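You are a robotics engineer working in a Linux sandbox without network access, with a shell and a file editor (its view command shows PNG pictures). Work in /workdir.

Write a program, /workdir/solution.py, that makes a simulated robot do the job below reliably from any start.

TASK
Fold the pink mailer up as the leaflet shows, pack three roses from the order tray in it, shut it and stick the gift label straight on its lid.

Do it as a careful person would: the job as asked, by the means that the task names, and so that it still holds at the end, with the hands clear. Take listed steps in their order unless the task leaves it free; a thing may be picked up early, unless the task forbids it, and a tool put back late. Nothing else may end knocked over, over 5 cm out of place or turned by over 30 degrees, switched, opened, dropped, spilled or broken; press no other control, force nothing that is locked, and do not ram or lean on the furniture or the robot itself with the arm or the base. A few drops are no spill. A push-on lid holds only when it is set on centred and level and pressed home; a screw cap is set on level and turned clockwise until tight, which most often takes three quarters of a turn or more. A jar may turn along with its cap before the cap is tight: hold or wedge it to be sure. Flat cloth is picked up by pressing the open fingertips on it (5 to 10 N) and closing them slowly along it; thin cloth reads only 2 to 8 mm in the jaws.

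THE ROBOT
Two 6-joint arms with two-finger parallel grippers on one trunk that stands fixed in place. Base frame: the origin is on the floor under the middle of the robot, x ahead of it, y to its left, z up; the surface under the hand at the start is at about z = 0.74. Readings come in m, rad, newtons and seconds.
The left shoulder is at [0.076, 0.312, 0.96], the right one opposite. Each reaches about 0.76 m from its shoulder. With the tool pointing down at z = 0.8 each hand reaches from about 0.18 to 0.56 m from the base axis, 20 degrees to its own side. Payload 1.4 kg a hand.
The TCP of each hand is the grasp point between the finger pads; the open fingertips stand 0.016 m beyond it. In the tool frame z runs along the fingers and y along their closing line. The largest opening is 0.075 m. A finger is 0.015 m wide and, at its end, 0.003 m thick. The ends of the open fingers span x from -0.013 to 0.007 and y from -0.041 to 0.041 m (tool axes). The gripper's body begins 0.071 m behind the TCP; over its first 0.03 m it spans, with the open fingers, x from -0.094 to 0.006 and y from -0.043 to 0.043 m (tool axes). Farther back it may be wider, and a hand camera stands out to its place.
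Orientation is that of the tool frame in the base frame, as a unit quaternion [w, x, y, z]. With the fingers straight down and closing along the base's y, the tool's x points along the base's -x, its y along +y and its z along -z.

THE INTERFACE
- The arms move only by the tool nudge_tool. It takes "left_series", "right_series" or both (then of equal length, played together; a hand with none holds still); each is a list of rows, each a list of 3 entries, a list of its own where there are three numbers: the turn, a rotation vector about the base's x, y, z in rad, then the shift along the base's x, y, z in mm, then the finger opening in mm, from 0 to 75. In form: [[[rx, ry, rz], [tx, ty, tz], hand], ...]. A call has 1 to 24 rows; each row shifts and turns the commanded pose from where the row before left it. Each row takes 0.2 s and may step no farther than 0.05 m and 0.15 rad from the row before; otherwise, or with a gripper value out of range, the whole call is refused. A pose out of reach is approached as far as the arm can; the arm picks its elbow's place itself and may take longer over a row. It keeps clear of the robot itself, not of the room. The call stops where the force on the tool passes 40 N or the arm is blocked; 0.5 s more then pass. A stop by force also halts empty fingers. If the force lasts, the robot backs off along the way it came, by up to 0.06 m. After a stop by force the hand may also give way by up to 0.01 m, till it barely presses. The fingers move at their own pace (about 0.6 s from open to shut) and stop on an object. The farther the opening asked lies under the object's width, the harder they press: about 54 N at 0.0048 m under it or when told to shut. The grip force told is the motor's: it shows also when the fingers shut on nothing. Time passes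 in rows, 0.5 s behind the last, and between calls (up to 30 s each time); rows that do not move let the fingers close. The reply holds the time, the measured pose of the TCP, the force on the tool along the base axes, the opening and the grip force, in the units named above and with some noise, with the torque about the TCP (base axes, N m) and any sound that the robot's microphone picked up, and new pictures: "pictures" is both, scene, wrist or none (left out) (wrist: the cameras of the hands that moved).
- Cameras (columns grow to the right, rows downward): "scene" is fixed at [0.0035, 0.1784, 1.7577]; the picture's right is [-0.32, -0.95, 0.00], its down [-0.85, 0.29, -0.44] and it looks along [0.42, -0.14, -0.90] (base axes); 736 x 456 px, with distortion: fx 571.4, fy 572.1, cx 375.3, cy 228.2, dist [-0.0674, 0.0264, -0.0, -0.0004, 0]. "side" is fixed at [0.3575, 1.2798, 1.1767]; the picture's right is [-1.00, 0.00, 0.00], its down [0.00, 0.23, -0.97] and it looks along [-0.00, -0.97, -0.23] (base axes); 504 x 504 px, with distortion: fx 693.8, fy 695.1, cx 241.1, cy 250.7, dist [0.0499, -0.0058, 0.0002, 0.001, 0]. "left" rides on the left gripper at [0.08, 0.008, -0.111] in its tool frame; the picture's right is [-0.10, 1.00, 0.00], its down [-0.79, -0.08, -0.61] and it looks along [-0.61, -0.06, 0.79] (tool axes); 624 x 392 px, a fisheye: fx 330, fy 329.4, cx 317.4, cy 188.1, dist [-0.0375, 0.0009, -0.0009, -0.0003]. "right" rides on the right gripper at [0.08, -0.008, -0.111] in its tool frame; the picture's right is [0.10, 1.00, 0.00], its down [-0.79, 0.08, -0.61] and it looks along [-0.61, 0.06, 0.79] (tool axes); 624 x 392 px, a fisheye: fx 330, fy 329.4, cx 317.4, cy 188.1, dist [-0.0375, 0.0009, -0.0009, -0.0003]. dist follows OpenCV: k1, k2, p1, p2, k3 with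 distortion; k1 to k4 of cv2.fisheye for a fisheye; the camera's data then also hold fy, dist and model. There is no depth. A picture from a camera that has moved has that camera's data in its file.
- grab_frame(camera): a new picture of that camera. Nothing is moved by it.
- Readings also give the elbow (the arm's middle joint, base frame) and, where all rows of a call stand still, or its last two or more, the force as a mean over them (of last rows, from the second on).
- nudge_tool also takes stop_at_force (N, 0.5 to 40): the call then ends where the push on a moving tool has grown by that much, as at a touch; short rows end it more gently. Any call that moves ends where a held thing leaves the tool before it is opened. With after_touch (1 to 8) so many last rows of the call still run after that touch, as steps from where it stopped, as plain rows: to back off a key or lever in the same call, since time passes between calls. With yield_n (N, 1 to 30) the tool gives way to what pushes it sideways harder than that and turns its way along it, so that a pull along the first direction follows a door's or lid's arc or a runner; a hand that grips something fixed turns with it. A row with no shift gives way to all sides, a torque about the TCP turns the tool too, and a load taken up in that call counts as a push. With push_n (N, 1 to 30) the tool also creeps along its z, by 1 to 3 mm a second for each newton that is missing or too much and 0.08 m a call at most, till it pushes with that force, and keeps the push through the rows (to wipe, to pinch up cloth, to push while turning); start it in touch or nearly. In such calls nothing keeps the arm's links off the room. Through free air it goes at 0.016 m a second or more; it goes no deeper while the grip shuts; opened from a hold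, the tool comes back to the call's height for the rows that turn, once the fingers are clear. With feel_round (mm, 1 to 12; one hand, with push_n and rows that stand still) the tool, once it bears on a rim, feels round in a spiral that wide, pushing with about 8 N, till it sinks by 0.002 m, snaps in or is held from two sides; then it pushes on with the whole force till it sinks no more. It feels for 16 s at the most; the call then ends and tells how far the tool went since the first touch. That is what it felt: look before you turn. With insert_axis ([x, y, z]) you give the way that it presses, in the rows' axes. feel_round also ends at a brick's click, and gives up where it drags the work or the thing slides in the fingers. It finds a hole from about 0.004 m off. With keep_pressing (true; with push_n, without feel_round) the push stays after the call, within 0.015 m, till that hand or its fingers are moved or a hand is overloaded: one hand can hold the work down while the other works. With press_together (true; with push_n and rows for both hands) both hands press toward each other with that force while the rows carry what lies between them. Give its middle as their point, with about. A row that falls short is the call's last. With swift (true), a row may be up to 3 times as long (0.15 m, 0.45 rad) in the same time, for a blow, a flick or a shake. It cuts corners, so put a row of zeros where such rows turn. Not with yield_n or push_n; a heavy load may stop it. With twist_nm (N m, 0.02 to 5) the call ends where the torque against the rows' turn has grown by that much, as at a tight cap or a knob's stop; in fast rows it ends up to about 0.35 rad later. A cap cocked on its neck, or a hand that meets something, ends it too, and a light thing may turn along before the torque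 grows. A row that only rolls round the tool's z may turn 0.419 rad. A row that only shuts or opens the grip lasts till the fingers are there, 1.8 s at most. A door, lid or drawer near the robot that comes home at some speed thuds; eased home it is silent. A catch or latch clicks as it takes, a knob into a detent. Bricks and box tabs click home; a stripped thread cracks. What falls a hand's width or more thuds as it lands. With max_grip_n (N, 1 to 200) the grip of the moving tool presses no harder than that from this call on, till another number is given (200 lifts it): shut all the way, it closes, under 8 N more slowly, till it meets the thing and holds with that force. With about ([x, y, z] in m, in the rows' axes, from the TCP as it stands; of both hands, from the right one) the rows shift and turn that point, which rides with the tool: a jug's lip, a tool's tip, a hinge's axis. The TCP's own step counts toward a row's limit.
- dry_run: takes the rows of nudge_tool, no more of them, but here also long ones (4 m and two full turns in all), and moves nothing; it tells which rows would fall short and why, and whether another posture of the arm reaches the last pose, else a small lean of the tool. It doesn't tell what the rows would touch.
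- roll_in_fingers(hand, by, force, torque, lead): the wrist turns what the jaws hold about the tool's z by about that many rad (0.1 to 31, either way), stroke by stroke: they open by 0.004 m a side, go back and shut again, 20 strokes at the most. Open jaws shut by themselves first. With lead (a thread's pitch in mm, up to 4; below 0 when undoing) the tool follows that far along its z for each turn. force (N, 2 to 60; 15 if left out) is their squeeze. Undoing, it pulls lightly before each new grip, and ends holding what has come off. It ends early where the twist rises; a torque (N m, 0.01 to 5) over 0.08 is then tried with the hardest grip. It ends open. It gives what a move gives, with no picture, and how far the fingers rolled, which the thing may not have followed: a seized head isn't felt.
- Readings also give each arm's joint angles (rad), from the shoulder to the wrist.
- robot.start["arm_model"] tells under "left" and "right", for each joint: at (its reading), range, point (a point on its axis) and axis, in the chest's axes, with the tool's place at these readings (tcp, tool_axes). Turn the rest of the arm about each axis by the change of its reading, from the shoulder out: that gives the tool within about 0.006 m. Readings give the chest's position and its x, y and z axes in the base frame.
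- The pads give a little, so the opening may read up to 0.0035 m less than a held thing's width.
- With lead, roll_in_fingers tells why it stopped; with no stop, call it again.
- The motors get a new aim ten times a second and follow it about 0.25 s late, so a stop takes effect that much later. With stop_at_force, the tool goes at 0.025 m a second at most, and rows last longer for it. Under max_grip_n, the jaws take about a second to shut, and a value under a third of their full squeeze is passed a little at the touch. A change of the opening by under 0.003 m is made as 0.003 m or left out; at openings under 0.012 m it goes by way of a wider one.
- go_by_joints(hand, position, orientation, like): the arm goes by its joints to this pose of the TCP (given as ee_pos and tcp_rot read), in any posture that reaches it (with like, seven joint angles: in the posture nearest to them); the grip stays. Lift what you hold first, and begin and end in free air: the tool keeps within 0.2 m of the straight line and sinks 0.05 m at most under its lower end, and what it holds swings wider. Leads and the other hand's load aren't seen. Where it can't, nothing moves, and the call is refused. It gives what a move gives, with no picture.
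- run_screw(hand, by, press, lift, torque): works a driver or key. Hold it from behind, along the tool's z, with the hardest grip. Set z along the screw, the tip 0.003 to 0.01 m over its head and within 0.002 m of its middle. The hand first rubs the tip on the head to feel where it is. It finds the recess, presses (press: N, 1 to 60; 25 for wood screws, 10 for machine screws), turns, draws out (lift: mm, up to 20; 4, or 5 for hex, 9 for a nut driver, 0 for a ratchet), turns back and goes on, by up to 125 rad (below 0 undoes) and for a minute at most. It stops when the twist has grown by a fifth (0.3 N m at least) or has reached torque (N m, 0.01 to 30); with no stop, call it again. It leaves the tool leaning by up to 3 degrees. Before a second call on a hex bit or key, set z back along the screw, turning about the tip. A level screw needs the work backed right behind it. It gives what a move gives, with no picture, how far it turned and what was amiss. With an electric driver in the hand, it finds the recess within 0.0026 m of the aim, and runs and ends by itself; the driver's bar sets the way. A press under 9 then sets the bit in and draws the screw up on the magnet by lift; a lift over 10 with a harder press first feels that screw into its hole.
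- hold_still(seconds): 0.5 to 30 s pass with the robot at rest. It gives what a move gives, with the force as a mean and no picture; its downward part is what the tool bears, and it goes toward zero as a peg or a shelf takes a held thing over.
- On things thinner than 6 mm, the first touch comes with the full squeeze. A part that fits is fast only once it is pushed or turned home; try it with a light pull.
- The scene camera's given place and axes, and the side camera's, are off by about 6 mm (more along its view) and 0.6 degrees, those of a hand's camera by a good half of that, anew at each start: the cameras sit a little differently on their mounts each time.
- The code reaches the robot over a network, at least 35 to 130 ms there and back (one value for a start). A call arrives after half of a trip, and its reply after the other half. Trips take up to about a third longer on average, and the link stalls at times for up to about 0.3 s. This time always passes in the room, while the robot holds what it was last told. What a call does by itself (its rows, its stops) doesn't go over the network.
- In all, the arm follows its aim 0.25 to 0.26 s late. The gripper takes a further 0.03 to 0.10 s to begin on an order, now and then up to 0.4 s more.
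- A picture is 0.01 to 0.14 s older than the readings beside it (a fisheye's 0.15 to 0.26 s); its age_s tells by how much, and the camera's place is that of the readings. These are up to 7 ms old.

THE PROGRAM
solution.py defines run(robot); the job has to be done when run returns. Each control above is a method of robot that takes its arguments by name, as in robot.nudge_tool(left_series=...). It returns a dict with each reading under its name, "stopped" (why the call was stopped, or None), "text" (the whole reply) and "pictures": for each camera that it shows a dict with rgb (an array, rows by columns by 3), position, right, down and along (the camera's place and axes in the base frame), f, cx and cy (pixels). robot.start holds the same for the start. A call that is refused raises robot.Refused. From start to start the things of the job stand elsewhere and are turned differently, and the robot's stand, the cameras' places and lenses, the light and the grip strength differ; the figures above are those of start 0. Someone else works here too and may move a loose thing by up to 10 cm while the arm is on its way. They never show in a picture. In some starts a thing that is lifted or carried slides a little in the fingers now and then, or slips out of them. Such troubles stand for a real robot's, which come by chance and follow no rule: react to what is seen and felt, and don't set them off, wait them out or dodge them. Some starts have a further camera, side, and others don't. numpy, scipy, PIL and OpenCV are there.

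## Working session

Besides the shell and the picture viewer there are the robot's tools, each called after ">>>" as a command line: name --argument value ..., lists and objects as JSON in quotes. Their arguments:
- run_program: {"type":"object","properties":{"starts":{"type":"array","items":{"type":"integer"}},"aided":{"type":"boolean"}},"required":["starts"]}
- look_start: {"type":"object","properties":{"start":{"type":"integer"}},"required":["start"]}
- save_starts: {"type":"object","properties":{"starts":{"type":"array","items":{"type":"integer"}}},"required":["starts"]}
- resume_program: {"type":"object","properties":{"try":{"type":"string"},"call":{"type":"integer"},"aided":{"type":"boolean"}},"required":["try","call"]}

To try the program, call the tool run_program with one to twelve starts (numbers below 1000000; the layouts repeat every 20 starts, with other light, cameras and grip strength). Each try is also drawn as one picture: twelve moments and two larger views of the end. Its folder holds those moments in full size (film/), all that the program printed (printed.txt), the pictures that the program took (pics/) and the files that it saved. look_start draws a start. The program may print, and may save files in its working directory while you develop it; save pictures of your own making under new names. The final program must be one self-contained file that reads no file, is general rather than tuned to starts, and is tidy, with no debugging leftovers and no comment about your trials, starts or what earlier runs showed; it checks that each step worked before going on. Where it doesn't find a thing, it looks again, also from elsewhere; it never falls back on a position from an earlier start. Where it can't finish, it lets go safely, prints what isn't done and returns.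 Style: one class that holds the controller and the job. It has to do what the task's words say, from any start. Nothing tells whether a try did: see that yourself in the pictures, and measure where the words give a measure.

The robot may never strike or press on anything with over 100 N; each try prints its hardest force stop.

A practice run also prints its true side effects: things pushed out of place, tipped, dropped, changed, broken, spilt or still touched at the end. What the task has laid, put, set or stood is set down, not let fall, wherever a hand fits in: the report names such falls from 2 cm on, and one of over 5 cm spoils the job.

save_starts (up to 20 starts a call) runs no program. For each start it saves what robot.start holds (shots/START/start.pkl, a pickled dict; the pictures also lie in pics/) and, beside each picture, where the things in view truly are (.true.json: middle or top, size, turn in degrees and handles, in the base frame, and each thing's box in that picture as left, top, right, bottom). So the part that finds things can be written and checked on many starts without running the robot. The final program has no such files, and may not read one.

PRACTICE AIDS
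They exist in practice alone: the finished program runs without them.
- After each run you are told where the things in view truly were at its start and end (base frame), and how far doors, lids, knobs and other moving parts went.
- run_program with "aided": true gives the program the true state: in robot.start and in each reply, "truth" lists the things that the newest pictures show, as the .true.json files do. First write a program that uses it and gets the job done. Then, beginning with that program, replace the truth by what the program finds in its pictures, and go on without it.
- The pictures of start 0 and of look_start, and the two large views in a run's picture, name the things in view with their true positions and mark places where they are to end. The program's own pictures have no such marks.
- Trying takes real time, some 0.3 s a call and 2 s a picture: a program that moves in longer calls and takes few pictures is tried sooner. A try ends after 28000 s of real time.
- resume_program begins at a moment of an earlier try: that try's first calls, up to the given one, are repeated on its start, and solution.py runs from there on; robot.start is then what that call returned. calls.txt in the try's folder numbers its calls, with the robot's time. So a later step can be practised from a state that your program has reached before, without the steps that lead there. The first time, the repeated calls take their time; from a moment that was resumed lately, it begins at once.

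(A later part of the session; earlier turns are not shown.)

```bash
cd /workdir && cat src/b_room.py src/c_see.py
```

```text
    # ------------------------------------------------------------------ the mailer's shape

    def frame(self, panel, fold):
        """Rotation and shift that take a panel from the flat blank to its place at these crease angles."""
        if panel == 'base':
            turn, pivot = self.rot(1, np.radians(fold['tilt'])), np.array([54, 0, 1.5])
            return turn, pivot - turn @ pivot + [0, 0, fold['lift']]
        parent, (u, v), distance = CREASES[panel]
        turn, pivot = self.rot(abs(u), np.radians(fold[panel]) * (v - u)), np.array([u * distance, v * distance, 1.5])
        outer_turn, outer_shift = self.frame(parent, fold)
        return outer_turn @ turn, outer_turn @ (pivot - turn @ pivot) + outer_shift

    def spot(self, panel, point, changed=None):
        """Where a point of the flat blank is, with some creases at other angles than now."""
        turn, shift = self.frame(panel, {**self.fold, **(changed or {})})
        return np.asarray(point, float) @ turn.T + shift

    def panel_block(self, panel):
        low, high = np.r_[OUTLINE[panel].min(0), 0], np.r_[OUTLINE[panel].max(0), 3]
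        return Block(self.to_base(self.spot(panel, (low + high) / 2)),
                     self.rot(2, self.yaw) @ self.frame(panel, self.fold)[0], (high - low) / 2000)

    # ------------------------------------------------------------------ room to move

    def reach(self, side, tcp, axes):
        """The joint angles for poses of the TCP, and by how many mm (or half degrees) they are within reach."""
        q = self.solve(side, tcp, axes)
        miss = np.linalg.norm(self.chain(side, q)[0] - tcp, axis=-1)
        read = q - self.error[side][:6]
        return q, 115 * np.minimum((read - JOINT_LOW) * [1, 1, 0.45, 1, 1, 1], JOINT_HIGH - read).min(-1) - 1000 * miss

    def balls(self, side, q, gap):
        """Middles and radii of balls that fill the hand, its load and the forearm, for one or many postures."""
        tcp, axes, axis, point = self.chain(side, q)
        finger = FINGER + [0, gap / 2, 0, 0]
        hand = np.vstack([finger, finger * [1, -1, 1, 1], HAND, (0, 0, 14, self.load[side])]) / 1000
        parts = [tcp[..., None, :] + (hand[:, :3] * [1, 1, -1] + [0, 0, 0.016]) @ np.swapaxes(axes, -1, -2),
                 (point + 0.065 * axis)[..., 4:5, :], np.linspace(point[..., 3, :], point[..., 2, :], 6, axis=-2)]
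        return np.concatenate(parts, -2), np.r_[hand[:, 3], [0.038] * 7]

    def balls_at(self, side, way):
        return self.balls(side, self.solve(side, self.tcp(way), way.axes), way.gap)

    @staticmethod
    def off_blocks(balls, blocks):
        """The least distance (mm) of the balls from these Blocks; negative inside."""
        least = np.inf
        for middle, axes, half in blocks:
            x, y, z = np.abs(axes.T @ (balls[0].reshape(-1, 3) - middle).T) - half[:, None]
            outside = np.sqrt(np.maximum(x, 0) ** 2 + np.maximum(y, 0) ** 2 + np.maximum(z, 0) ** 2)
            least = np.minimum(least, outside + np.minimum(np.maximum(np.maximum(x, y), z), 0))
        return 1000 * (least.reshape(balls[0].shape[:-1]) - balls[1]).min(-1)

    @staticmethod
    def apart(balls, others):
        least = (cdist(balls[0].reshape(-1, 3), others[0]) - others[1]).min(1)
        return 1000 * (least.reshape(balls[0].shape[:-1]) - balls[1]).min(-1)

    def clearance(self, side, q, gap):
        """How far (mm) the arm is, in these postures, from the table, the things, the mailer and the other arm."""
        balls = self.balls(side, q, gap)
        return np.min([self.off_blocks(balls, [*self.things.values(), *map(self.panel_block, OUTLINE)]),
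                       1000 * (balls[0][..., 2] - balls[1] - TABLE).min(-1),
                       self.apart(balls, self.balls_at(-side, self.way[-side])) - 10], 0)

    def search(self, cost, guess, spread, rounds=4, count=60):
        """The values near the guess with the least cost, by ever narrower random draws."""
        best = np.array(guess, float)
        for scale in 0.6 ** np.arange(rounds):
            draws = np.vstack([best, best + self.random.normal(size=(count, len(best))) * spread * scale])
            best = draws[np.argmin(cost(draws))]
        return best

    def route(self, side, start, goal, gap):
        """Joint angles at the corners of a path between two postures that keeps well clear of everything."""
        tcp, axes = self.chain(side, np.array([start, goal]))[:2]

        def corners(draws):
            share, shift = np.clip(draws[:, :2, None], 0, 1), draws[:, 2:].reshape(-1, 2, 3)
            place, turn = self.chain(side, start + share * (goal - start))[:2]
            middle = np.clip(self.solve(side, place + shift, turn), JOINT_LOW + 0.1, JOINT_HIGH - 0.1)
            return np.concatenate([0 * middle[:, :1] + start, middle, 0 * middle[:, :1] + goal], 1)

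        def cost(draws):
            q = corners(draws)
            room = self.clearance(side, np.linspace(q[:, :-1], q[:, 1:], 25)[1::2], gap)
            length = np.linalg.norm(np.diff(q, axis=1) * [400, 400, 300, 200, 200, 60], axis=2)
            return (length * (1 + np.exp(np.minimum((24 - room) / 4, 12 - room / 4))).mean(0)).sum(1)
        straight = np.r_[1 / 3, 2 / 3, np.zeros(6)]
        if self.clearance(side, np.linspace(start, goal, 30), gap).min() > 25:
            return corners(straight[None])[0]
        guesses = np.array([straight] + [np.r_[0, 1, ([0, side * out, up] - back * axes[..., 2]).ravel()]
                                         for back, up, out in product((0, .04, .09), (0, .04, .09, .16), (0, .06, .13))])
        best = self.search(cost, guesses[np.argmin(cost(guesses))], np.r_[.2, .2, [.03] * 6], count=30)
        return corners(best[None])[0]

    def travel(self, side, way, hold=2):
        """Takes a hand through free air to this Way."""
        way, self.offset[side] = self.within_reach(side, way), np.zeros(3)
        start, goal = (self.solve(side, self.tcp(end), end.axes) for end in (self.way[side], way))
        corners, ways = self.route(side, start, goal, max(way.gap, self.way[side].gap)), []
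        for a, b in zip(corners, corners[1:]):
            ways += [self.posture(side, q, way.gap) for q in np.linspace(a, b, int(np.abs(b - a).max() / 0.25) + 2)[1:]]
        ways[0] = ways[0]._replace(gap=self.way[side].gap)
        self.go(side, *ways[:-1], way._replace(speed=30), hold=hold)
        if np.abs(goal - start).max() > 0.15:
            self.learn_lag(side)

    def hardship(self, side, tcp, axes, gap=30, ignored=()):
        """How awkward these poses of the TCP are: near the end of the arm's reach, or near to things."""
        q, spare = self.reach(side, tcp, axes)
        room = self.off_blocks(self.balls(side, q, gap), [self.things[name] for name in self.things if name not in ignored])
        return np.maximum(18 - spare, 0) ** 2 + np.maximum(22 - room, 0) ** 2

    def awkward(self, side, ways, *ignored):
        poses = np.array([self.tcp(way) for way in ways]), np.array([way.axes for way in ways])
        return self.hardship(side, *poses, ways[0].gap, ignored).max()

    def best_place(self, paths):
        """The origin and yaw of the mailer at which these paths, as (side, Ways), are easiest; None if it may stay."""
        rim = np.vstack([self.to_base(self.spot(panel, np.c_[points, np.ones(len(points))])) for panel, outline in OUTLINE.items()
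                         for points in (outline, (outline + np.roll(outline, 1, 0)) / 2)]) - self.origin
        things = [block for name, block in self.things.items() if name != 'trunk']

        def cost(draws):
            shift, turn = draws * [1, 1, 0], self.rot(2, draws[:, 2:])
            total = 300 * np.linalg.norm(draws * [1, 1, 0.1], axis=1)
            total += (1000 * np.maximum(self.front_limit - self.origin[0] - shift[:, 0], 0)) ** 2
            for share, wanted in ((0.3, 5), (0.65, 5), (1, 25)):
                points = self.origin + share * shift[:, None] + (self.rot(2, share * draws[:, 2:]) @ rim[..., None])[..., 0]
                total += np.maximum(wanted - self.off_blocks((points, 0), things), 0) ** 2
            for side, path in paths:
                ways = path[::-max(1, len(path) // 7)]
                tcp = np.array([self.tcp(way) + [0, 0, 0.0015 * way.force[2]] for way in ways]) - self.origin
                total += self.hardship(side, self.origin + shift[:, None] + (turn @ tcp[..., None])[..., 0],
                                       turn @ [way.axes for way in ways]).max(1)
            return total
        best = self.search(cost, np.zeros(3), np.array([0.05, 0.06, 0.25]), rounds=6)
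        now, then = cost(np.array([np.zeros(3), best]))
        self.last_score = now, then
        return (self.origin + best * [1, 1, 0], self.yaw + best[2]) if now > 1.2 * then + 40 else None

    # ------------------------------------------------------------------ pictures

    def scene_view(self):
        picture = self.robot.grab_frame(camera='scene')['pictures']['scene']
        given = picture['position'], np.transpose([picture['right'], picture['down'], picture['along']])
        return self.masked(View(picture, *(self.scene_camera or given)))

    def masked(self, view):
        """The View with the pixels marked that the arms may hide."""
        hidden = np.zeros(view.picture['rgb'].shape[:2], np.uint8)
        for side in NAME:
            q = self.solve(side, *self.tool(side))
            middles, radii = self.balls(side, q, self.gap(side))
            middles, radii = np.vstack([middles, np.linspace(*self.chain(side, q)[3][1:3], 6)]), np.r_[radii, [0.06] * 6]
            ahead = (middles - view.position) @ view.axes[:, 2] > radii + 0.01
            sizes = view.picture['f'] * (radii / np.linalg.norm(middles - view.position, axis=1) + 0.02)
            for pixel, size in zip(self.project(view, middles)[ahead], sizes[ahead]):
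                cv2.circle(hidden, np.int32(np.clip(pixel, -9999, 9999)), int(size), 1, -1)
        return view._replace(hidden=hidden > 0)

    def hand_view(self, side):
        self.wait(0.5)
        camera = self.true_camera(side, *self.strain(side, *self.reading(side)), self.error[side])
        return self.masked(View(self.robot.grab_frame(camera=NAME[side])['pictures'][NAME[side]], *camera))

    def viewpoints(self, side, target, scatter, farthest):
        """Many postures, well clear of everything, from which the hand's camera sees the target."""
        spin, back, out, distance = self.random.uniform([-2.2, -0.6, -0.5, 0.2], [2.2, 0.5, 0.9, farthest], (3000, 4)).T
        axes = self.rot(0, -side * out) @ self.rot(1, back) @ self.rot(2, spin) @ DOWN
        target = target + self.random.uniform(-scatter, scatter, (3000, 3)) * [1, 1, 0]
        q, spare = self.reach(side, target - axes @ SIGHT * distance[:, None] - axes @ CAMERA, axes)
        middles, radii = self.balls(side, q, 0)
        return q[(spare > 14) & (self.clearance(side, q, 0) > 50) & ((middles[..., 2] - radii).min(1) > TABLE + 0.09)]

    def look_at(self, side, target):
        """A View of the target from close above."""
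        q = np.vstack([self.viewpoints(side, target, 0.005, 0.25), self.joints(side)])
        cost = np.linalg.norm(q - q[-1], axis=1) + 8 * (self.chain(side, q)[1] @ SIGHT)[:, 2]
        self.travel(side, self.posture(side, q[np.argmin([*cost[:-1], np.inf])]))
        return self.hand_view(side)

    @staticmethod
    def project(view, points):
        picture, d = view.picture, view.picture['dist']
        x, y, z = np.moveaxis((points - view.position) @ view.axes, -1, 0)
        if picture['model'] == 'fisheye':
            r = np.hypot(x, y) + 1e-12
            angle = np.arctan2(r, z)
            scale = angle * np.polyval([*d[3::-1], 1], np.minimum(angle, 1.5) ** 2) / r
            x, y = x * scale, y * scale
        else:
            x, y = x / z, y / z
            r2 = x * x + y * y
            scale = np.polyval([d[4], d[1], d[0], 1], r2) + 2 * (d[2] * y + d[3] * x)
            x, y = x * scale + d[3] * r2, y * scale + d[2] * r2
        return np.stack([picture['f'] * x + picture['cx'], picture['fy'] * y + picture['cy']], -1)

    @staticmethod
    def colours(view, pixels):
        """The picture's colours at a grid of pixels; black outside it."""
        return cv2.remap(view.picture['rgb'].astype(np.float32), pixels.astype(np.float32), None, cv2.INTER_LINEAR)

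    @staticmethod
    def visible(view, pixels):
        column, row = np.moveaxis(np.int32(np.clip(pixels + 1.5, 0, np.add(view.hidden.shape[::-1], 1))), -1, 0)
        return np.pad(~view.hidden, 1)[row, column]

    @staticmethod
    def tints(rgb):
        """Where colours are those of the card, the roses or the tray, and how cool and how bright they are."""
        r, g, b = np.moveaxis(np.log(rgb + np.float32(4)), -1, 0)
        flush = r - g + 0.65 * (b - g)
        return {'flush': flush, 'pink': (flush > 0.19) & (r - g > 0.14) & (r - g < 0.75) & (b - g > -0.08), 'red': flush > 0.85,
                'teal': (r - g < -0.4) & (g > 3), 'cool': np.minimum(b - r, 0.1), 'bright': b}

    def from_above(self, views, height, middle=(0.55, 0), half=(0.45, 0.75), step=0.004, slope=np.eye(3)):
        """A grid on a level or sloping plane at this height over the table, and the tints seen there (wood if hidden)."""
        x, y = np.meshgrid(*(np.arange(-h, h, step) for h in half))
        points = np.dstack([x, y, 0 * x]) @ slope.T + [*middle[:2], TABLE + height]
        total, count = np.array([0.8, 0.65, 0.5]), 0.01
        for view in views:
            pixels = self.project(view, points)
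            seen = self.visible(view, pixels)[..., None]
            total, count = total + seen * self.colours(view, pixels), count + seen
        return points, self.tints(total / count)

    def match(self, plan, cues, yaws):
        """The score, place and yaw at which a thing fits a view from above best.

        Each cue is a tint, outlines (mm) within which it is strong, and outlines within which it is weak.
        The score is the geometric mean of the cues' contrasts.
        """
        points, tints = plan
        step, best = 1000 * np.linalg.norm(points[0, 1] - points[0, 0]), (-np.inf,)
        size = int(max(np.linalg.norm(np.vstack(weak), axis=1).max() for _, _, weak in cues) / step) + 2

        def kernel(outlines, yaw):
            mask = np.zeros((2 * size + 1,) * 2, np.uint8)
            for outline in outlines:
                corners = 16 * (outline @ self.rot(2, yaw)[:2, :2].T / step + size)
                cv2.fillPoly(mask, [np.int32(corners)], 255, cv2.LINE_AA, 4)
            return np.float32(mask / mask.sum())
        for yaw in np.radians(yaws):
            contrasts = [cv2.filter2D(np.float32(tints[tint]), -1, kernel(strong, yaw) - kernel(weak, yaw),
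                                      borderType=cv2.BORDER_REPLICATE) for tint, strong, weak in cues]
            score = np.prod(np.maximum(contrasts, 0), 0) ** (1 / len(cues))
            if score.max() > best[0]:
                best = score.max(), points.reshape(-1, 3)[score.argmax()], yaw
        return best

    @staticmethod
    def oblong(front, back, half_width, middle=0):
        return np.array([(front, -half_width), (back, -half_width), (back, half_width), (front, half_width)]) + [0, middle]

    # ------------------------------------------------------------------ finding things

    def find_blank(self, views):
        """Finds the flat blank by its shape."""
        card = list(OUTLINE.values())
        cues = [('pink', card, [(outline - [50, 0]) * 1.22 + [50, 0] for outline in card])]
        score, place, yaw = self.match(self.from_above(views, 0), cues, range(-180, 180, 3))
        return (place, yaw) if score > 0.15 else None

    def find_leaflet(self, views):
        """Finds the leaflet's foot; all that is behind its leaning face counts as taken."""
        cues = [('bright', [self.oblong(0, 20, 50, v)], [self.oblong(-20, 0, 50, v)]) for v in (-160, 160)]
        cues += [('cool', [self.oblong(0, 25, 208)], [self.oblong(-20, 0, 208), *(self.oblong(-20, 10, 25, v) for v in (245, -245))])]
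        score, place, yaw = self.match(self.from_above(views, 0, self.origin[:2] + [0.35, 0], (0.2, 0.5)), cues, range(-30, 31))
        if score > 0.3:
            axes = self.rot(2, yaw) @ self.rot(1, 0.35)
            self.things['leaflet'] = Block(place + axes @ [0.1, 0, 0.3], axes, np.array([0.1, 0.215, 0.3]))
        self.last_score = score
        return score > 0.3

    def find_tray(self, views):
        cues = [('teal', [self.oblong(-80, 80, 110)], [self.oblong(-100, 100, 130)])]
        score, place, yaw = self.match(self.from_above(views, 0.01, (0.45, 0), (0.35, 0.7)), cues, range(0, 180, 3))
        if score > 0.09:
            self.things['tray'] = Block(place - [0, 0, 0.01], self.rot(2, yaw), np.array([0.08, 0.11, 0.014]))
        self.last_score = score
        return score > 0.09

    def label_cues(self):
        return [*(('bright', [self.oblong(-37, 37, 4, 21 * side)], [self.oblong(-37, 37, 4, 29 * side)]) for side in NAME),
                *(('bright', [self.oblong(29.5 * end, 37.5 * end, 25)], [self.oblong(37.5 * end, 45.5 * end, 25)])
                  for end in (FRONT, BACK))]

    def find_roses(self, views, middle, half):
        """The places on the table of all that looks like a rose within a square."""
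        points, tints = self.from_above(views, 0.035, middle, (half, half), 0.0015)
        red = cv2.morphologyEx(np.uint8(tints['red']), cv2.MORPH_CLOSE, np.ones((5, 5), np.uint8))
        depth = cv2.GaussianBlur(1.5 * cv2.distanceTransform(red, cv2.DIST_L2, 5), (0, 0), 3)
        places = []
        while depth.max() > 9:
            places.append(points.reshape(-1, 3)[depth.argmax()] - [0, 0, 0.035])
            depth[np.linalg.norm((points - places[-1])[..., :2], axis=2) < 0.034] = 0
        return places

    def find_label(self, views, middle=(0.52, -0.35), half=(0.3, 0.35), step=0.003, yaws=range(-80, 81, 4)):
        """Finds the bright label that stands out over the edge of the dark feeder."""
        top, round_it = self.oblong(42, 100, 55), self.oblong(-80, 150, 120)
        cues = [*self.label_cues(), ('bright', [self.oblong(-37, 37, 25)], [top]), ('cool', [top], [round_it])]
        score, place, yaw = self.match(self.from_above(views, LABEL_HEIGHT, middle, half, step), cues, yaws)
        if score > 0.33:
            self.label, axes = (place, yaw), self.rot(2, yaw)
            self.things['feeder'] = Block(place + axes @ [0.045, 0, -LABEL_HEIGHT], axes, np.array([0.06, 0.06, 0.076]))
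            self.things['label'] = Block(place, axes, np.array([0.038, 0.025, 0.004]))
        self.last_score = score
        return score > 0.33

    def survey(self, views):
        """Notes where the things round the mailer stand, from the first View that shows each; tells if all are seen."""
        found = [any(find([view]) for view in views) for find in (self.find_leaflet, self.find_label, self.find_tray)]
        if found[2]:
            self.note_roses(self.find_roses(views[:1], self.things['tray'].middle, 0.14))
        return all(found)

    def note_roses(self, places):
        self.roses = places
        self.things = {name: block for name, block in self.things.items() if not name.startswith('rose')}
        for number, place in enumerate(places):
            self.things[f'rose {number}'] = Block(place, np.eye(3), np.array([0.022, 0.022, 0.056]))

    # ------------------------------------------------------------------ calibration on the flat blank

    def rim_points(self):
        """Points along the flat blank's rim, and the way that it runs there with the card on its right."""
        points, ways = [], []
        for line in RIM:
            for a, b in np.stack([line[:-1], line[1:]], 1):
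                length = np.linalg.norm(b - a)
                for share in np.linspace(3, length - 3, int(length / 4) * (length > 7)) / length:
                    points += [(*(a + share * (b - a)) * [1, side], 2.5) for side in NAME]
                    ways += [(*(b - a) / length * [side, 1], 0) for side in NAME]
        return self.to_base(points), ways @ self.rot(2, self.yaw).T

    def find_rim(self, view, pixels, outward, reach):
        """Where pink turns to wood on lines across the rim, and whether it does."""
        along = np.arange(-reach - 3, reach + 3.01, 0.5)
        rgb = self.colours(view, pixels[:, None] + outward[:, None] * along[:, None])
        flush, light = rgb @ [1, -2, 1], rgb.sum(-1) + 20
        drop = sum(flush[:, k:k - 12] - flush[:, k + 4:k - 8] for k in (3, 4, 5)) / 3
        inside = flush[:, :-12] / light[:, :-12]
        score = drop / light[:, :-12] * ((inside > 0.08) & (inside < 0.35) & (light[:, 12:] > 0.33 * light[:, :-12]))
        at = np.clip(np.argmax(score * (1 - 0.3 * np.abs(along[6:-6]) / reach), 1), 1, score.shape[1] - 2)
        each = np.arange(len(pixels))
        before, peak, after = drop[each, at - 1], drop[each, at], drop[each, at + 1]
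        offset = along[at + 6] + 0.5 * np.clip(0.5 * (before - after) / np.minimum(before - 2 * peak + after, -1e-6), -1, 1)
        found = pixels + outward * offset[:, None]
        return found, (score[each, at] > 0.035) & self.visible(view, found)

    def place_camera(self, view, reaches, spread=(1, 1)):
        """The View with its camera put where the blank's rim fits the picture, or None."""
        points, ways = self.rim_points()
        change = np.zeros(6)

        def moved(change):
            return View(view.picture, view.position + change[:3], self.matrix(change[3:]) @ view.axes, view.hidden)

        def misses(change):
            pixels = np.sum((self.project(moved(change), points[seen]) - found[seen]) * outward[seen], 1)
            return np.r_[pixels, change / np.repeat(spread, 3)]
        for reach in reaches:
            pixels = self.project(moved(change), points)
            outward = (self.project(moved(change), points + 1e-4 * ways) - pixels)[:, ::-1] * [1, -1]
            outward /= np.linalg.norm(outward, axis=1)[:, None]
            found, seen = self.find_rim(view, pixels, outward, reach)
            fit = least_squares(misses, change, loss='cauchy', f_scale=reach / 5, x_scale=[1, 1, 1, 4, 4, 4])
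            change = fit.x
        return moved(change) if seen.sum() > 100 and np.median(np.abs(fit.fun)) < 0.5 else None

    def sighting_ways(self, side, count=16):
        """Poses, as unlike as can be, from which the hand's camera sees the blank; in the order of a short tour."""
        q = self.viewpoints(side, self.origin + [0.02, 0, 0], 0.045, 0.36)
        gaps = cdist(*[q * [2, 1.5, 1, 1, 1, 0.7]] * 2)
        chosen = [0]
        while len(chosen) < count:
            chosen.append(gaps[chosen].min(0).argmax())
        return [self.posture(side, q[k]) for k in sorted(chosen, key=lambda k: q[k, 5])]

    def placed(self, sight):
        side, joints, view = sight
        return View(view.picture, *self.true_camera(side, *joints, self.error[side]), view.hidden)

    def fit_errors(self, sights):
        """Fits both arms' errors and the blank's place to the pictures; tells whether they agree."""
        spread = np.r_[ERROR_SPREAD, ERROR_SPREAD, 0.015, 0.015, 0.03]
        for reaches in ((50, 40, 30, 20, 12, 6, 3, 3), (20, 12, 6, 3, 3)):
            placed = []
            for sight in sights:
                view = self.place_camera(self.placed(sight), reaches)
                if view:
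                    placed.append((*sight[:2], view))

            def unpack(values):
                *errors, shift, yaw = np.split(values * spread, [len(ERROR), -3, -1])
                return dict(zip(NAME, ERROR + errors)), np.r_[shift, 0], yaw[0]

            def misses(values):
                errors, shift, yaw = unpack(values)
                turn, each = self.rot(2, yaw), []
                for side, joints, view in placed:
                    position, axes = self.true_camera(side, *joints, errors[side])
                    ahead = self.origin + shift + turn @ (view.position + 0.2 * view.axes[:, 2] - self.origin)
                    twist = axes @ (turn @ view.axes).T
                    each.append(np.r_[(position + 0.2 * axes[:, 2] - ahead) / 0.0004, twist[[2, 0, 1], [1, 2, 0]] / 0.00175])
                return np.r_[np.ravel(each), values]
            fit = least_squares(misses, np.zeros(len(spread)), max_nfev=4)
            fit = least_squares(misses, fit.x, loss='cauchy', f_scale=3, ftol=1e-3)
            self.error, shift, yaw = unpack(fit.x)
            self.origin, self.yaw = self.origin + shift, self.yaw + yaw
        good = np.abs(fit.fun[:6 * len(placed)]).reshape(-1, 6).max(1) < 5
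        self.last_score = (len(placed), good.sum(), np.std(fit.fun[:6 * len(placed)].reshape(-1, 6)[good]))
        return all(sum(ok for ok, each in zip(good, placed) if each[0] == side) >= 10 for side in NAME)

    def park(self, side):
        """Takes a hand up and out to its side, where it hides nothing from the scene camera."""
        self.travel(side, Way(np.array([0.25, 0.48 * side, TABLE + 0.22]), DOWN, 0, np.zeros(3), 0, 30))

    def calibrate(self):
        """Finds everything, and learns from pictures of the flat blank where the hands and the cameras truly are."""
        for side in NAME:
            self.park(side)
        scene = self.scene_view()
        blank = self.find_blank([scene])
        if not blank:
            raise self.Failed('the flat mailer is not found')
        self.origin, self.yaw = blank
        self.survey([scene])
        sights = []
        for side in NAME:
            for way in self.sighting_ways(side):
                self.travel(side, way)
                view = self.hand_view(side)
                sights.append((side, self.strain(side, *self.reading(side)), view))
            self.park(side)
        if not self.fit_errors(sights):
            raise self.Failed('the pictures of the flat mailer do not agree')
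        for side in NAME:
            self.restart_path(side)
        scene = self.place_camera(scene, (12, 8, 5, 3, 2, 2), (0.008, 0.012)) or scene
        self.scene_camera = scene[1:3]
        self.front_limit = self.rim_points()[0][:, 0].min() + 0.055
        if not self.survey([scene, *map(self.placed, sights)]):
            raise self.Failed('the leaflet, the tray or the label is not found')

    def look(self, side, changed=None):
        self.fold.update(changed or {})
        self.travel(side, self.aside(side))
        self.fit_mailer([self.hand_view(side), self.hand_view(-side), self.scene_view()], changed or {})
```

```bash
cd /workdir && cat src/d_fit.py src/f_fold.py
```

```text
    # ------------------------------------------------------------------ seeing how the mailer is folded
    # A state lists the mailer's shift (u, v) and turn from where it is thought to be, and then the values of self.fold.

    def edges(self, views, state, sighted=True):
        """Yields the Edges of the panels' near faces in each View."""
        fold, turn = dict(zip(self.fold, state[3:])), self.rot(2, np.radians(state[2]))
        axes, shifts = map(np.array, zip(*(self.frame(panel, fold) for panel in OUTLINE)))
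        axes, shifts = turn @ axes, shifts @ turn.T + [*state[:2], 0]
        for view in views:
            eye = (self.to_mailer(view.position) - shifts)[:, None] @ axes
            flat = EDGE + np.outer(eye[EDGE_PANEL, 0, 2] > 1.5, [0, 0, 3])
            points = np.einsum('nij,knj->kni', axes[EDGE_PANEL], flat) + shifts[EDGE_PANEL]
            pixels, within, ahead = self.project(view, self.to_base(points))
            outward = (ahead - pixels)[:, ::-1] * [1, -1]
            length = np.linalg.norm(outward, axis=1) + 1e-9
            outward *= (np.sign(np.sum(outward * (pixels - within), 1)) / length)[:, None]
            length, shape = np.minimum(5 * length, 12), np.zeros(view.hidden.shape, np.uint8)
            if sighted:
                local = (points[1] - shifts[:, None]) @ axes
                share = (local[..., 2] - 1.5) / (local - eye + 1e-9)[..., 2]
                u, v, _ = np.int32(np.clip(local + share[..., None] * (eye - local) + 300, 0, 599)).T
                length *= ~((PANEL_MAP[v, u] == np.arange(len(axes))) & (np.abs(share.T - 0.5) < 0.5)).any(1)
                for number in range(len(axes)):
                    cv2.fillPoly(shape, [np.int32(8 * pixels - 4 * outward)[EDGE_PANEL == number]], 1, shift=3)
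            yield Edges(pixels, outward, length, shape)

    def card_map(self, view):
        """+1 where a View shows the card or the roses, -1 where it shows something else, 0 where it is hidden."""
        tints = self.tints(view.picture['rgb'])
        middle = np.mean([np.median(np.r_[tints['flush'][tints['pink'] == kind], 0.4 * kind]) for kind in (0, 1)])
        return np.float32(np.clip(8 * (cv2.GaussianBlur(tints['flush'], (0, 0), 0.8) - middle), -1, 1) * ~view.hidden)

    @staticmethod
    def profiles(image, edges, offsets):
        lines = edges.pixels[:, None] + edges.outward[:, None] * np.reshape(offsets, (-1, 1))
        return cv2.remap(image, np.float32(lines), None, cv2.INTER_LINEAR)

    def agreement(self, views, cards, state):
        """How well a state fits the pictures, and the share of its silhouette that is not card."""
        total = 0
        for view, card, edges in zip(views, cards, self.edges(views, state)):
            covered, contrast = card[edges.shape > 0], edges.length @ self.profiles(card, edges, (-2, 2)) @ (1, -1)
            total += (np.array([covered.sum() + 4 * contrast, np.sum(covered < 0), np.sum(covered != 0)])
                      * np.linalg.norm(view.position - self.origin) / view.picture['f'])
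        return total[0], (total[1] + 0.01) / (total[2] + 0.01)

    def find_edges(self, card, edges, reach):
        """How far out each edge is found in a picture, and the length of edge for which that counts."""
        bare = ~self.profiles(edges.shape, edges, (3, 7)).any(1)
        sums = np.cumsum(self.profiles(card, edges, np.arange(-reach - 2, reach + 8.1, 0.5) - 0.25), 1)
        inside, here, near, far = sums[:, :-20], sums[:, 4:-16], sums[:, 8:-12], sums[:, 20:]
        drop = (here - inside) / 4 - np.where(bare[:, None], (far - here) / 24 + (near - here) / 12, (near - here) / 4)
        offsets = np.arange(-reach, reach + 0.1, 0.5)
        seen = (drop.max(1) > 1.05) & (bare | EDGE_CUT & (reach < 10))
        return offsets[np.argmax(drop * (drop > 1.05) * (1 - 0.2 * np.abs(offsets) / reach), 1)], seen * edges.length

    def refine(self, views, cards, state, spread, reaches):
        """The state near this one at which the panels' edges lie on those in the pictures; the cameras may give a little."""
        size = len(state)
        spread, change = np.r_[spread, np.tile(CAMERA_PLAY, len(views))], np.zeros(size + 6 * len(views))

        def edges_at(change, sighted=False):
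            moved = [view._replace(position=view.position + play[:3], axes=self.matrix(play[3:]) @ view.axes)
                     for view, play in zip(views, (change * spread)[size:].reshape(-1, 6))]
            return list(self.edges(moved, state + (change * spread)[:size], sighted))
        for reach in reaches:
            each = edges_at(change, True)
            goal, length = np.hstack([self.find_edges(card, edges, reach) for card, edges in zip(cards, each)])
            slopes = 1e5 * np.array([np.hstack([np.sum((new.pixels - old.pixels) * old.outward, 1) for old, new in
                                                zip(each, edges_at(change + step))]) for step in 1e-5 * np.eye(len(change))])
            goal += change @ slopes
            for scale in np.geomspace(reach / 2, max(reach / 6, 0.8), 8):
                weights = length / 20 / (scale + (goal - change @ slopes) ** 2 / scale / 3) ** 2
                change = np.linalg.solve(weights * slopes @ slopes.T + np.eye(len(change)), weights * slopes @ goal)
        self.last_score = (change * spread)[size:]
        return state + (change * spread)[:size]

    def fit_mailer(self, views, expected):
        """Fits the mailer's place and folds to the pictures; expected are the folds that should just have changed."""
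        cards, parts = [self.card_map(view) for view in views], ['u', 'v', 'turn', *self.fold]
        kinds = [part if isinstance(part, str) else part[0] for part in parts]
        spread = np.array([12 if part in expected else DRIFT.get(kind, 2) for part, kind in zip(parts, kinds)])

        def best(states):
            return max(states, key=lambda state: self.agreement(views, cards, state)[0])
        starts = [np.r_[0, 0, 0, list({**self.fold, **change}.values())] for change in (expected, {})[:1 + bool(expected)]]
        for scatter in (0, 30, 60):
            if scatter:
                starts = [np.r_[self.search(lambda draws: [-self.agreement(views, cards, np.r_[draw, start[3:]])[0] for draw in draws],
                                            start[:3], scatter * np.array([1, 1, 0.3]), 5, 30), start[3:]] for start in starts]
            state = best([self.refine(views, cards, start, spread, (24, 12, 6)) for start in starts])
            for part in expected:
                unit = np.eye(len(parts))[parts.index(part)]
                low, high = sorted((expected[part], self.fold[part]))
                state = best([state, *(state + unit * (value - state) for value in np.arange(low - 20, high + 30, 4))])
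            state = self.refine(views, cards, state, spread, (8, 4))
            self.misfit = self.agreement(views, cards, state)[1], scatter
            if self.misfit[0] < 0.08:
                self.origin, self.yaw = self.to_base([*state[:2], 0]), self.yaw + np.radians(state[2])
                self.fold = dict(zip(self.fold, state[3:]))
                return True
        return False

    # ------------------------------------------------------------------ moves that many steps share

    def until(self, done, step, failure, tries=3):
        """Repeats a step till it has worked."""
        for attempt in range(tries):
            if done():
                return
            step(attempt)
        if not done():
            raise self.Failed(failure)

    def aside(self, side):
        """A hand's waiting place, clear of the mailer however it is folded, and with it in view."""
        return self.at(side, (-25, 205, 180), (10, 0, 25))

    def play(self, side, path, **options):
        self.travel(side, path[0])
        self.go(side, *path[1:], **options)

    def path_press(self, side, point, turn, push):
        down = self.at(side, point, turn, force=(0, 0, -push), speed=4)
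        return [self.eased(down, 40, 30), self.eased(down, 8, 15), self.eased(down, 0, 4), down]

    def press(self, side, point, turn, push):
        path = self.path_press(side, point, turn, push)
        self.play(side, path[:2])
        self.settle(side)
        self.go(side, *path[2:])

    def release(self, side, gap=None, draw=45):
        """Takes the force off a hand, opens it to this gap, and draws it back along its fingers."""
        eased = self.eased(self.way[side])
        opened = eased._replace(gap=gap or eased.gap)
        self.go(side, eased, *[opened] * 3, self.drawn(opened, 10, 6), self.drawn(opened, draw))

    def grip(self, side, path, least=1.2, most=5):
        """Follows the path with open fingers and shuts them; tells whether they hold card, and lets go if not."""
        self.play(side, path)
        if path[-1].gap:
            self.settle(side)
        self.go(side, path[-1]._replace(gap=0), hold=4)
        held = least < self.gap(side) < most
        if not held:
            self.release(side, path[0].gap)
        return held

    def hold_down(self, side, push=9):
        """A hand that holds a wall presses the mailer on the table just where it is, with no strain sideways."""
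        self.offset[side] = np.zeros(3)
        self.go(side, self.way[side]._replace(point=self.to_base(self.tip(side)), force=np.array([0., 0., -push])))

    def swung(self, way, end, angle):
        """This Way, turned along with the front or back wall."""
        return self.turned(way, 1, -end * angle, (54 * end, 0, 1.5))

    # ------------------------------------------------------------------ the back and front walls

    def path_pry_ear(self, side, force=8.5):
        """One fingertip pushes on the cut edge of the flat back ear and takes it up by friction."""
        turn, u = (0, 0, 12), 77

        def edge(angle, push, lift, radius=49.5):
            c, s = self.unit(angle)
            return self.at(side, (u, 85 + radius * c, radius * s), turn, 50,
                           (0, -push * c - lift * s, lift * c - push * s), 1, 4)
        return [self.at(side, (u, 142, 50), turn, 50, finger=1), self.at(side, (u, 142, 12), turn, 50, finger=1),
                edge(0, 0, -2, 57), *(edge(0, force * share, -2) for share in (.12, .25, .45, .6, .8, 1, 1)),
                *(edge(angle, np.interp(angle, (20, 50), (force, 6)), min(2, angle / 9)) for angle in range(4, 56, 4)),
                edge(45, 2, 1), self.at(side, (u, 142, 35), turn, 50, finger=1, speed=8)]

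    def path_grip_ear(self, side, angle):
        """The outer finger slides down behind the lifted back ear and stands it up; then the fingers shut on it."""
        def pad(angle, depth, gap=40, push=2.5, off=0.):
            (c, s), (co, so) = self.unit(angle), self.unit(25)
            way = self.at(side, (72, 85 + 49.5 * c + 1.5 * s - depth * so + off, 49.5 * s - depth * co),
                          (0, 0, 25), gap, (0, -push * s, push * c), 1, 5)
            return way._replace(axes=way.axes @ self.rot(1, 0.14))
        depth = min(20, 49.5 * self.unit(angle)[1] - 1)
        return [pad(angle, depth, push=0, off=8), pad(angle, depth, push=0),
                *(pad(angle + (60 - angle) * share, depth + (28 - depth) * share) for share in (.25, .5, .75, 1)),
                pad(65, 28, 26, 1), pad(65, 28, 14, 1), pad(65, 28, 0, 1, -1.5)]

    def path_lift_wall(self, side, grip):
        """The held ear swings the back wall up till its crease gives, and is let go where the wall stays."""
        grip = self.eased(grip, speed=12)
        rest = self.swung(grip, BACK, 27)
        return [*(self.swung(grip, BACK, angle) for angle in range(7, 57, 7)), rest,
                self.shifted(rest, (0, 15 * side, 0))._replace(gap=40), self.shifted(rest, (-20, 30 * side, 60))._replace(gap=40)]

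    def path_flatten_ear(self, side):
        """The shut fingers press the back ear flat again."""
        def tip(angle, push, off=4):
            point = self.spot(('ear', BACK, LEFT), (78, 118, off), {('ear', BACK, LEFT): angle})
            return self.at(side, point, (0, -20, 0), 0, (0, 0, -push), speed=8)
        return [self.eased(tip(45, 0, 12), 45, 25), tip(45, 0, 12), tip(20, 2), tip(-8, 3), tip(15, 0),
                self.eased(tip(15, 0), 70, 25)]

    def path_turn_lid_over(self, side):
        """The shut fingers go under the lifted tuck, swing the lid over the base and slide down to press the wall."""
        def tip(angle, v=50, push=1., speed=16):
            c, s = self.unit(angle)
            radius, share = np.interp(angle, (85, 130), (180, 92)), np.clip(angle / 100, 0, 1)
            force = np.array([-s, -1.6 * (1 - share), c]) - 0.6 * (angle > 85) * np.array([c, 0, s])
            return self.at(side, (54 + radius * c + 3 * s, v - 25 * share ** 3, 3 + radius * s),
                           (0, -25 * (1 - share), np.interp(angle, (110, 170), (45, 15))), 0,
                           push * 270 / radius * force, speed=speed)
        start = self.fold['wall', BACK]
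        return [tip(start + 15, 135, 0, 30), tip(start - 6, 115, 0, 20), tip(start - 6, 65, 0),
                tip(start + 3, 55, 0.6, 6), *(tip(angle) for angle in np.linspace(start + 12, 126, 10)),
                *(self.behind_wall(side, *stage) for stage in
                  ((130, 80, 3, 3), (128, 65, 4, 4), (130, 54, 5, 4), (138, 54, 7, 1), (146, 54, 9, 0), (150, 54, 14, 0)))]

    def behind_wall(self, side, angle, radius, push, slide, speed=6):
        c, s = self.unit(angle)
        return self.at(side, (54 + radius * c + 3 * s, 25, 3 + radius * s), (0, 0, 25), 0,
                       (-push * s - slide * c, 0, push * c - slide * s), speed=speed)

    def path_leave_wall(self, side):
        return [*(self.behind_wall(side, *stage) for stage in ((148, 54, 4, 0), (135, 56, 1, 0), (110, 75, 0, -1, 12))),
                *(self.at(side, point, (0, 0, 45), speed=20) for point in ((70, 40, 120), (85, 60, 170), (85, 160, 170)))]

    def path_tip_over(self, side):
        """The shut fingers push the upright lid back till the mailer lies on it."""
        def tip(angle, v=0, push=0.3, speed=10):
            (c, s), radius = self.unit(angle), np.interp(angle, (20, 80), (155, 185))
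            return self.at(side, (54 + radius * c - 5 * s, v, radius * s + 5 * c), (-80, -30 + (90 - angle) / 5, 35),
                           force=(push * s, 0, -push * c), speed=speed)
        start = self.fold['wall', BACK] + 18
        return [tip(start, 160, 0), tip(start, 0, 0, 25), *(tip(angle) for angle in (80, 65, 50, 35, 25, 18, 18, 18)),
                self.eased(tip(18), 50, 12)]

    def on_front_wall(self, side, share, gap=0, height=25):
        """The Way at which the fingers straddle the front wall, when that share of the way to standing is done.

        The tipped mailer first rocks forward as a whole, so that the crease then bends the right way.
        """
        tilt, lift = (self.fold[part] * (1 - share) for part in ('tilt', 'lift'))
        wall, push = np.interp(tilt, (5, 55), (87, self.fold['wall', FRONT])), np.interp(tilt, (45, 70), (3, 0))
        way = self.swung(self.at(side, (-54, 30 + 0.7 * height, height), (-90, 0, 35), gap, speed=12), FRONT, tilt + wall - 90)
        c, s = self.unit(tilt)
        return self.shifted(way, (108 - 108 * c, 0, 108 * s + lift))._replace(force=np.array([0., 0., -push]))

    def path_nudge_wall(self, side, goal):
        """The shut fingers push the upright lid by its wing, so that the back wall passes to this angle."""
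        now = self.fold['wall', BACK]
        way = np.sign(goal - now)

        def tip(angle, v=100, speed=12):
            return self.at(side, self.spot('lid', (185, v, 1.5 - 5.5 * way), {('wall', BACK): angle}),
                           (0, 5, 45) if way > 0 else (0, -45, 40), speed=speed)
        return [tip(now - 20 * way, 170), tip(now - 20 * way), tip(now - 4 * way), tip(goal, speed=6), tip(goal), tip(goal),
                tip(now - 12 * way, speed=8), tip(now - 12 * way, 170, 20)]

    # ------------------------------------------------------------------ the ears and the side walls

    def path_fold_ear(self, side, end, goal=162):
        """The shut fingers push a standing wall's ear round its crease, toward the wall's inner face; and the way out."""
        ear, wall = ('ear', end, LEFT), self.fold['wall', end]
        stages = (-25, 0, 25, 50, 100, 150)
        turns = {BACK: [(5, 5, 38), (5, 5, 40), (5, -3, 42), (15, -13, 40), (45, -30, 30), (50, -40, 25)],
                 FRONT: [(30, 5, 15), (30, 0, 15), (30, -8, 15), (35, -15, 15), (35, -22, 15), (10, -17, 15)]}[end]
        walls = {BACK: (wall, 88, 90, 90, 90, 88), FRONT: [wall] * 6}[end]

        def tip(angle, push=0.55 - 0.25 * end, radius=32.5 - 2.5 * end, speed=8):
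            *turn, lean = [np.interp(angle, stages, column) for column in (*np.transpose(turns), walls)]
            point, ahead = self.spot(ear, [(80 * end, 85 + radius, -4), (80 * end, 85 + radius, -3)],
                                     {ear: angle, ('wall', end): lean})
            return self.at(side, point, turn, 0, (ahead - point - [0, 0, angle > 100]) * push, speed=speed)
        start = self.fold['ear', end, side]
        return ([tip(start - 20, 0, 72, 20), tip(start - 28, 0, speed=15),
                 *(tip(angle) for angle in np.linspace(start, goal, 10)), tip(goal, 1.5)],
                [tip(goal * .75, 0), tip(goal * .45, 0), tip(goal * .3, 0, 60), self.eased(tip(goal * .3, 0, 90), 40, 25)])

    def path_roll(self, side):
        """The fingers raise a side flap and roll it over, opening on the way; they straddle it and close."""
        parts = 'outer', 'top', 'inner'
        start = np.maximum([self.fold[part, side] for part in parts], (15, 0, 0))

        def pad(v, z, out, gap, force=(0, 0), speed=6, finger=-1):
            return self.at(side, (-12, v, z), (0, -33, out), gap, (0, *force), finger, speed)

        def on_flap(angles, radius, out, gap, push, inward=0., off=3):
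            _, v, z = self.spot(('inner', LEFT), (0, 152.1 + radius, -off), dict(zip(product(parts, [LEFT]), angles)))
            c, s = self.unit(sum(angles))
            return pad(v, z, out, gap, (-push * s - inward, push * c))
        if start.sum() > 115:
            path = [pad(v, z, out, gap, (-push, 0), 8, 1) for v, z, out, gap, push in
                    ((165, 70, 45, 72, 0), (140, 22, 45, 72, 0), (112, 30, 45, 72, 1), (92, 45, 40, 50, 2))]
            path += [pad(62, 62, 28, 34), pad(63, 48, 12, 32, (1, -6), 3), pad(64, 34, 0, 32, (2, -4), 3)]
        else:
            if self.fold['outer', side] < 15:
                path = [pad(226, 70, 30, 0), pad(220, 8, 30, 0, speed=12), pad(199, 8, 30, 0, (-1, 0)),
                        pad(198, 22, 30, 0, (-1.5, 0.5))]
            else:
                path = [on_flap(start, radius, 30, 0, 0, off=12) for radius in (90, 40)]
            path += [on_flap(start + share * np.maximum([80, 35, 10] - start, 0), 42, 30 - 15 * share, 62 * share - 9,
                             1, 1.5 - share) for share in np.linspace(.15, 1, 6)]
            path += [on_flap(np.maximum(angles, start), 36, out, 56, 3, 1) for angles, out in
                     (((88, 35, 12), 13), ((90, 40, 20), 11), ((90, 45, 30), 8), ((90, 50, 40), 5))]
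            path += [pad(50, 45, 0, 56, (0, -5), 5), pad(52, 28, 0, 56, (2, -3), 5), pad(66, 30, 0, 38, (0, -1), 4)]
        return path + [pad(85 - gap / 2, 30, 0, gap, (0, -1), 5) for gap in (30, 22, 14, 14)]

    def path_stroke(self, side):
        """The fingers shut on the rolled wall as they go down it, and open while they still push down."""
        return [self.at(side, (-12, 85, z), (0, -33, 0), gap, speed=4)
                for z, gap in ((44, 16), (43, 0), (16, 0), (16, 0), *[(16, 18)] * 3)]

    def tip_up(self, side):
        """The holding hand tips the mailer till this side's flap is off the table; gives how far its edge has moved."""
        hold, (tcp, axes), edge = self.way[-side], self.tool(-side), (0, 207 * side, 0)
        in_hand = (self.to_base(edge) - tcp) @ axes
        for angle in (7, 11, 15):
            self.go(-side, self.turned(hold._replace(force=0.2 * hold.force, speed=4), 0, angle * side, (0, -88 * side, 0)))
            tcp, axes = self.tool(-side)
            moved = self.to_mailer(tcp + axes @ in_hand) - edge
            self.last_score = moved
            if moved[2] > 25:
                break
        return moved * [1, 1, 0]

    def path_take_side_wall(self, side, u=-22, z=38, lean=38):
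        down = self.at(side, (u, 85, z), (0, -lean, 0), 26, speed=12)
        return [self.drawn(down, 60), down]

    # ------------------------------------------------------------------ the lid

    def on_wing(self, side, angle, gap=0, draw=0, speed=10):
        """The Way at which the fingers straddle a wing of the upright lid, or are drawn back from there."""
        way = self.turned(self.at(side, (0, 0, 0), (-90, 0, 45), gap, speed=speed), 2, side * angle, (0, 0, 0))
        way = self.turned(way, 1, 90 - self.fold['wall', BACK] - self.fold['lid'], (0, 0, 0))
        point = self.spot(('wing', side), (170, side * 108, 1.5), {('wing', side): angle})
        return self.drawn(way._replace(point=self.to_base(point)), draw, speed)

    def path_bend_wing(self, side):
        return [self.on_wing(side, angle) for angle in (15, 30, 45, 60, *[75] * 10, 60, 38)]

    def path_pinch_wing(self, side):
        """One of the open fingers pushes the upright lid's wing right round; then both pinch it against the lid."""
        wing = ('wing', LEFT)

        def pad(angle, gap=70, push=1., radius=36, speed=8):
            lid = self.fold['lid'] + np.interp(angle, (-10, 10, 40, 80), (0, 8, 8, 0))
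            at, ahead = self.spot(wing, [(162, 76.4 + radius, -4), (162, 76.4 + radius, -3)], {wing: angle, 'lid': lid})
            return self.at(side, at, (90, 0, 50), gap, (ahead - at) * push, 1, speed)
        return ([pad(-20, push=0, radius=90), pad(0, push=0, speed=15),
                 *(pad(angle, push=np.interp(angle, (45, 90), (1.6, 1))) for angle in range(30, 136, 15)),
                 pad(145, 52), pad(152, 36), pad(160, 22), pad(170, 12), pad(188, 0, 0)],
                [*(pad(angle, gap, 0, speed=2) for angle, gap in ((152, 36), (120, 70), (85, 70))),
                 pad(60, push=0), pad(0, push=0, radius=94, speed=20)])

    def on_tuck(self, side, lid, tuck, gap=0, radius=33, speed=10):
        """The Way at which the fingers straddle the tuck from its tip."""
        way = self.at(side, (0, 0, 0), (90, 0, 30), gap, speed=speed)
        way = self.turned(way, 1, 90 - self.fold['wall', BACK] - lid - tuck, (0, 0, 0))
        return way._replace(point=self.to_base(self.spot('tuck', (215.5 + radius, 25 * side, 1.5),
                                                         {'lid': lid, 'tuck': tuck})))

    def path_bend_tuck(self, side):
        stages = (0, 15), (0, 30), (0, 45), (0, 60), (-15, 85), (-35, 115), (-25, 85), (-15, 60)
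        return [self.on_tuck(side, *stage) for stage in stages]

    def path_lower_lid(self, side):
        """The shut fingers push the upright lid forward from behind, till it stays half shut."""
        def tip(angle, push=0., off=2, speed=8):
            c, s = self.unit(angle)
            force = np.array([-c, 0, -s]) + 0.8 * (angle < 45) * np.array([s, 0, -c])
            return self.at(side, self.spot('lid', (199, 8, -off), {'lid': angle}),
                           (-90, np.interp(angle, (0, 60), (22, 0)), 30), 0, push * force, speed=speed)
        start = self.fold['lid']
        return [tip(start, off=25), tip(start, off=4), *(tip(angle, 1.1) for angle in np.linspace(start, 40, 4)[1:]),
                tip(60, 0.7), *[tip(78, 0.5)] * 10, tip(50), tip(35), tip(35, off=40, speed=15)]

    def path_shut_lid(self, side):
        """The front fingertip bends the tuck in and leads it behind the front wall; the other presses the lid home."""
        def front(lid, tuck, off=1., speed=6):
            at, ahead = self.spot('tuck', [(240.5, 8, -off), (240.5, 8, 1 - off)], {'lid': lid, 'tuck': tuck})
            return self.at(side, at, (-90, -15, 30), 50, (ahead - at) * (tuck - self.fold['tuck']) / 20, -1, speed)

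        def back(angle, push=0., off=1):
            return self.at(side, self.spot('lid', (165, 8, -off), {'lid': angle}), (-90, 10, 30), 60, (0, 0, -push), 1, 6)
        lid, tuck = self.fold['lid'], self.fold['tuck']
        return [front(lid, tuck, 40), front(lid, tuck, 6, 12), front(lid, tuck), front(lid, 90),
                *(front(angle, 115) for angle in np.linspace(lid + 5, 66, 4)), front(72, 112),
                back(75, 1.5), back(82, 2), back(90, 4), *[back(90, 10)] * 10, back(90), back(90, off=40)]

    # ------------------------------------------------------------------ roses and label

    def on_rose(self, place, spin, lean, gap, rise=0, speed=25):
        """The Way at which the fingers are round the head of a rose that stands at this place."""
        axes = self.rot(2, np.radians(spin)) @ self.rot(1, -np.radians(lean)) @ DOWN
        return Way(place + [0, 0, (35 + rise) / 1000] + axes @ [0.006, 0, 0.014], axes, gap, np.zeros(3), 0, speed)

    def path_set_rose(self, slot, gap=0):
        u, v, spin, lean = slot
        return [self.on_rose(self.to_base((u - short, v, 0)), np.degrees(self.yaw) + spin, lean, gap, rise, speed)
                for short, rise, speed in ((15, 80, 20), (5, 53, 10), (0, 0, 8))]

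    def on_label(self, middle, yaw, hold, u, z, gap=0, speed=10):
        """The right hand's Way for a label's near end: u along it and z over its middle; hold is slant and lean."""
        (slant, lean), frame = np.radians(hold), self.rot(2, yaw)
        axes = frame @ self.rot(1, -lean) @ self.rot(0, slant) @ self.rot(2, -np.pi / 2) @ DOWN
        return Way(middle + frame @ [u, 0, z] / 1000, axes, gap, np.zeros(3), 0, speed)

    def path_lay_label(self, hold, middle):
        return [self.on_label(middle, self.yaw, hold, u, z, speed=4) for u, z in LAY]

    def label_hold(self):
        """The hold on the label that is easiest both at the feeder and over the lid."""
        def cost(hold):
            ways = [self.on_label(*self.label, hold, u, z) for u, z in ((-70, 25), PEEL[0], PEEL[-1])]
            ways += self.path_lay_label(hold, self.to_base(LABEL_PLACE))
            return self.awkward(RIGHT, ways, 'feeder', 'label') + abs(hold[0] - 25) + 3 * abs(hold[1] - 60)
        return min(product(range(-20, 61, 5), range(45, 71, 5)), key=cost)
```

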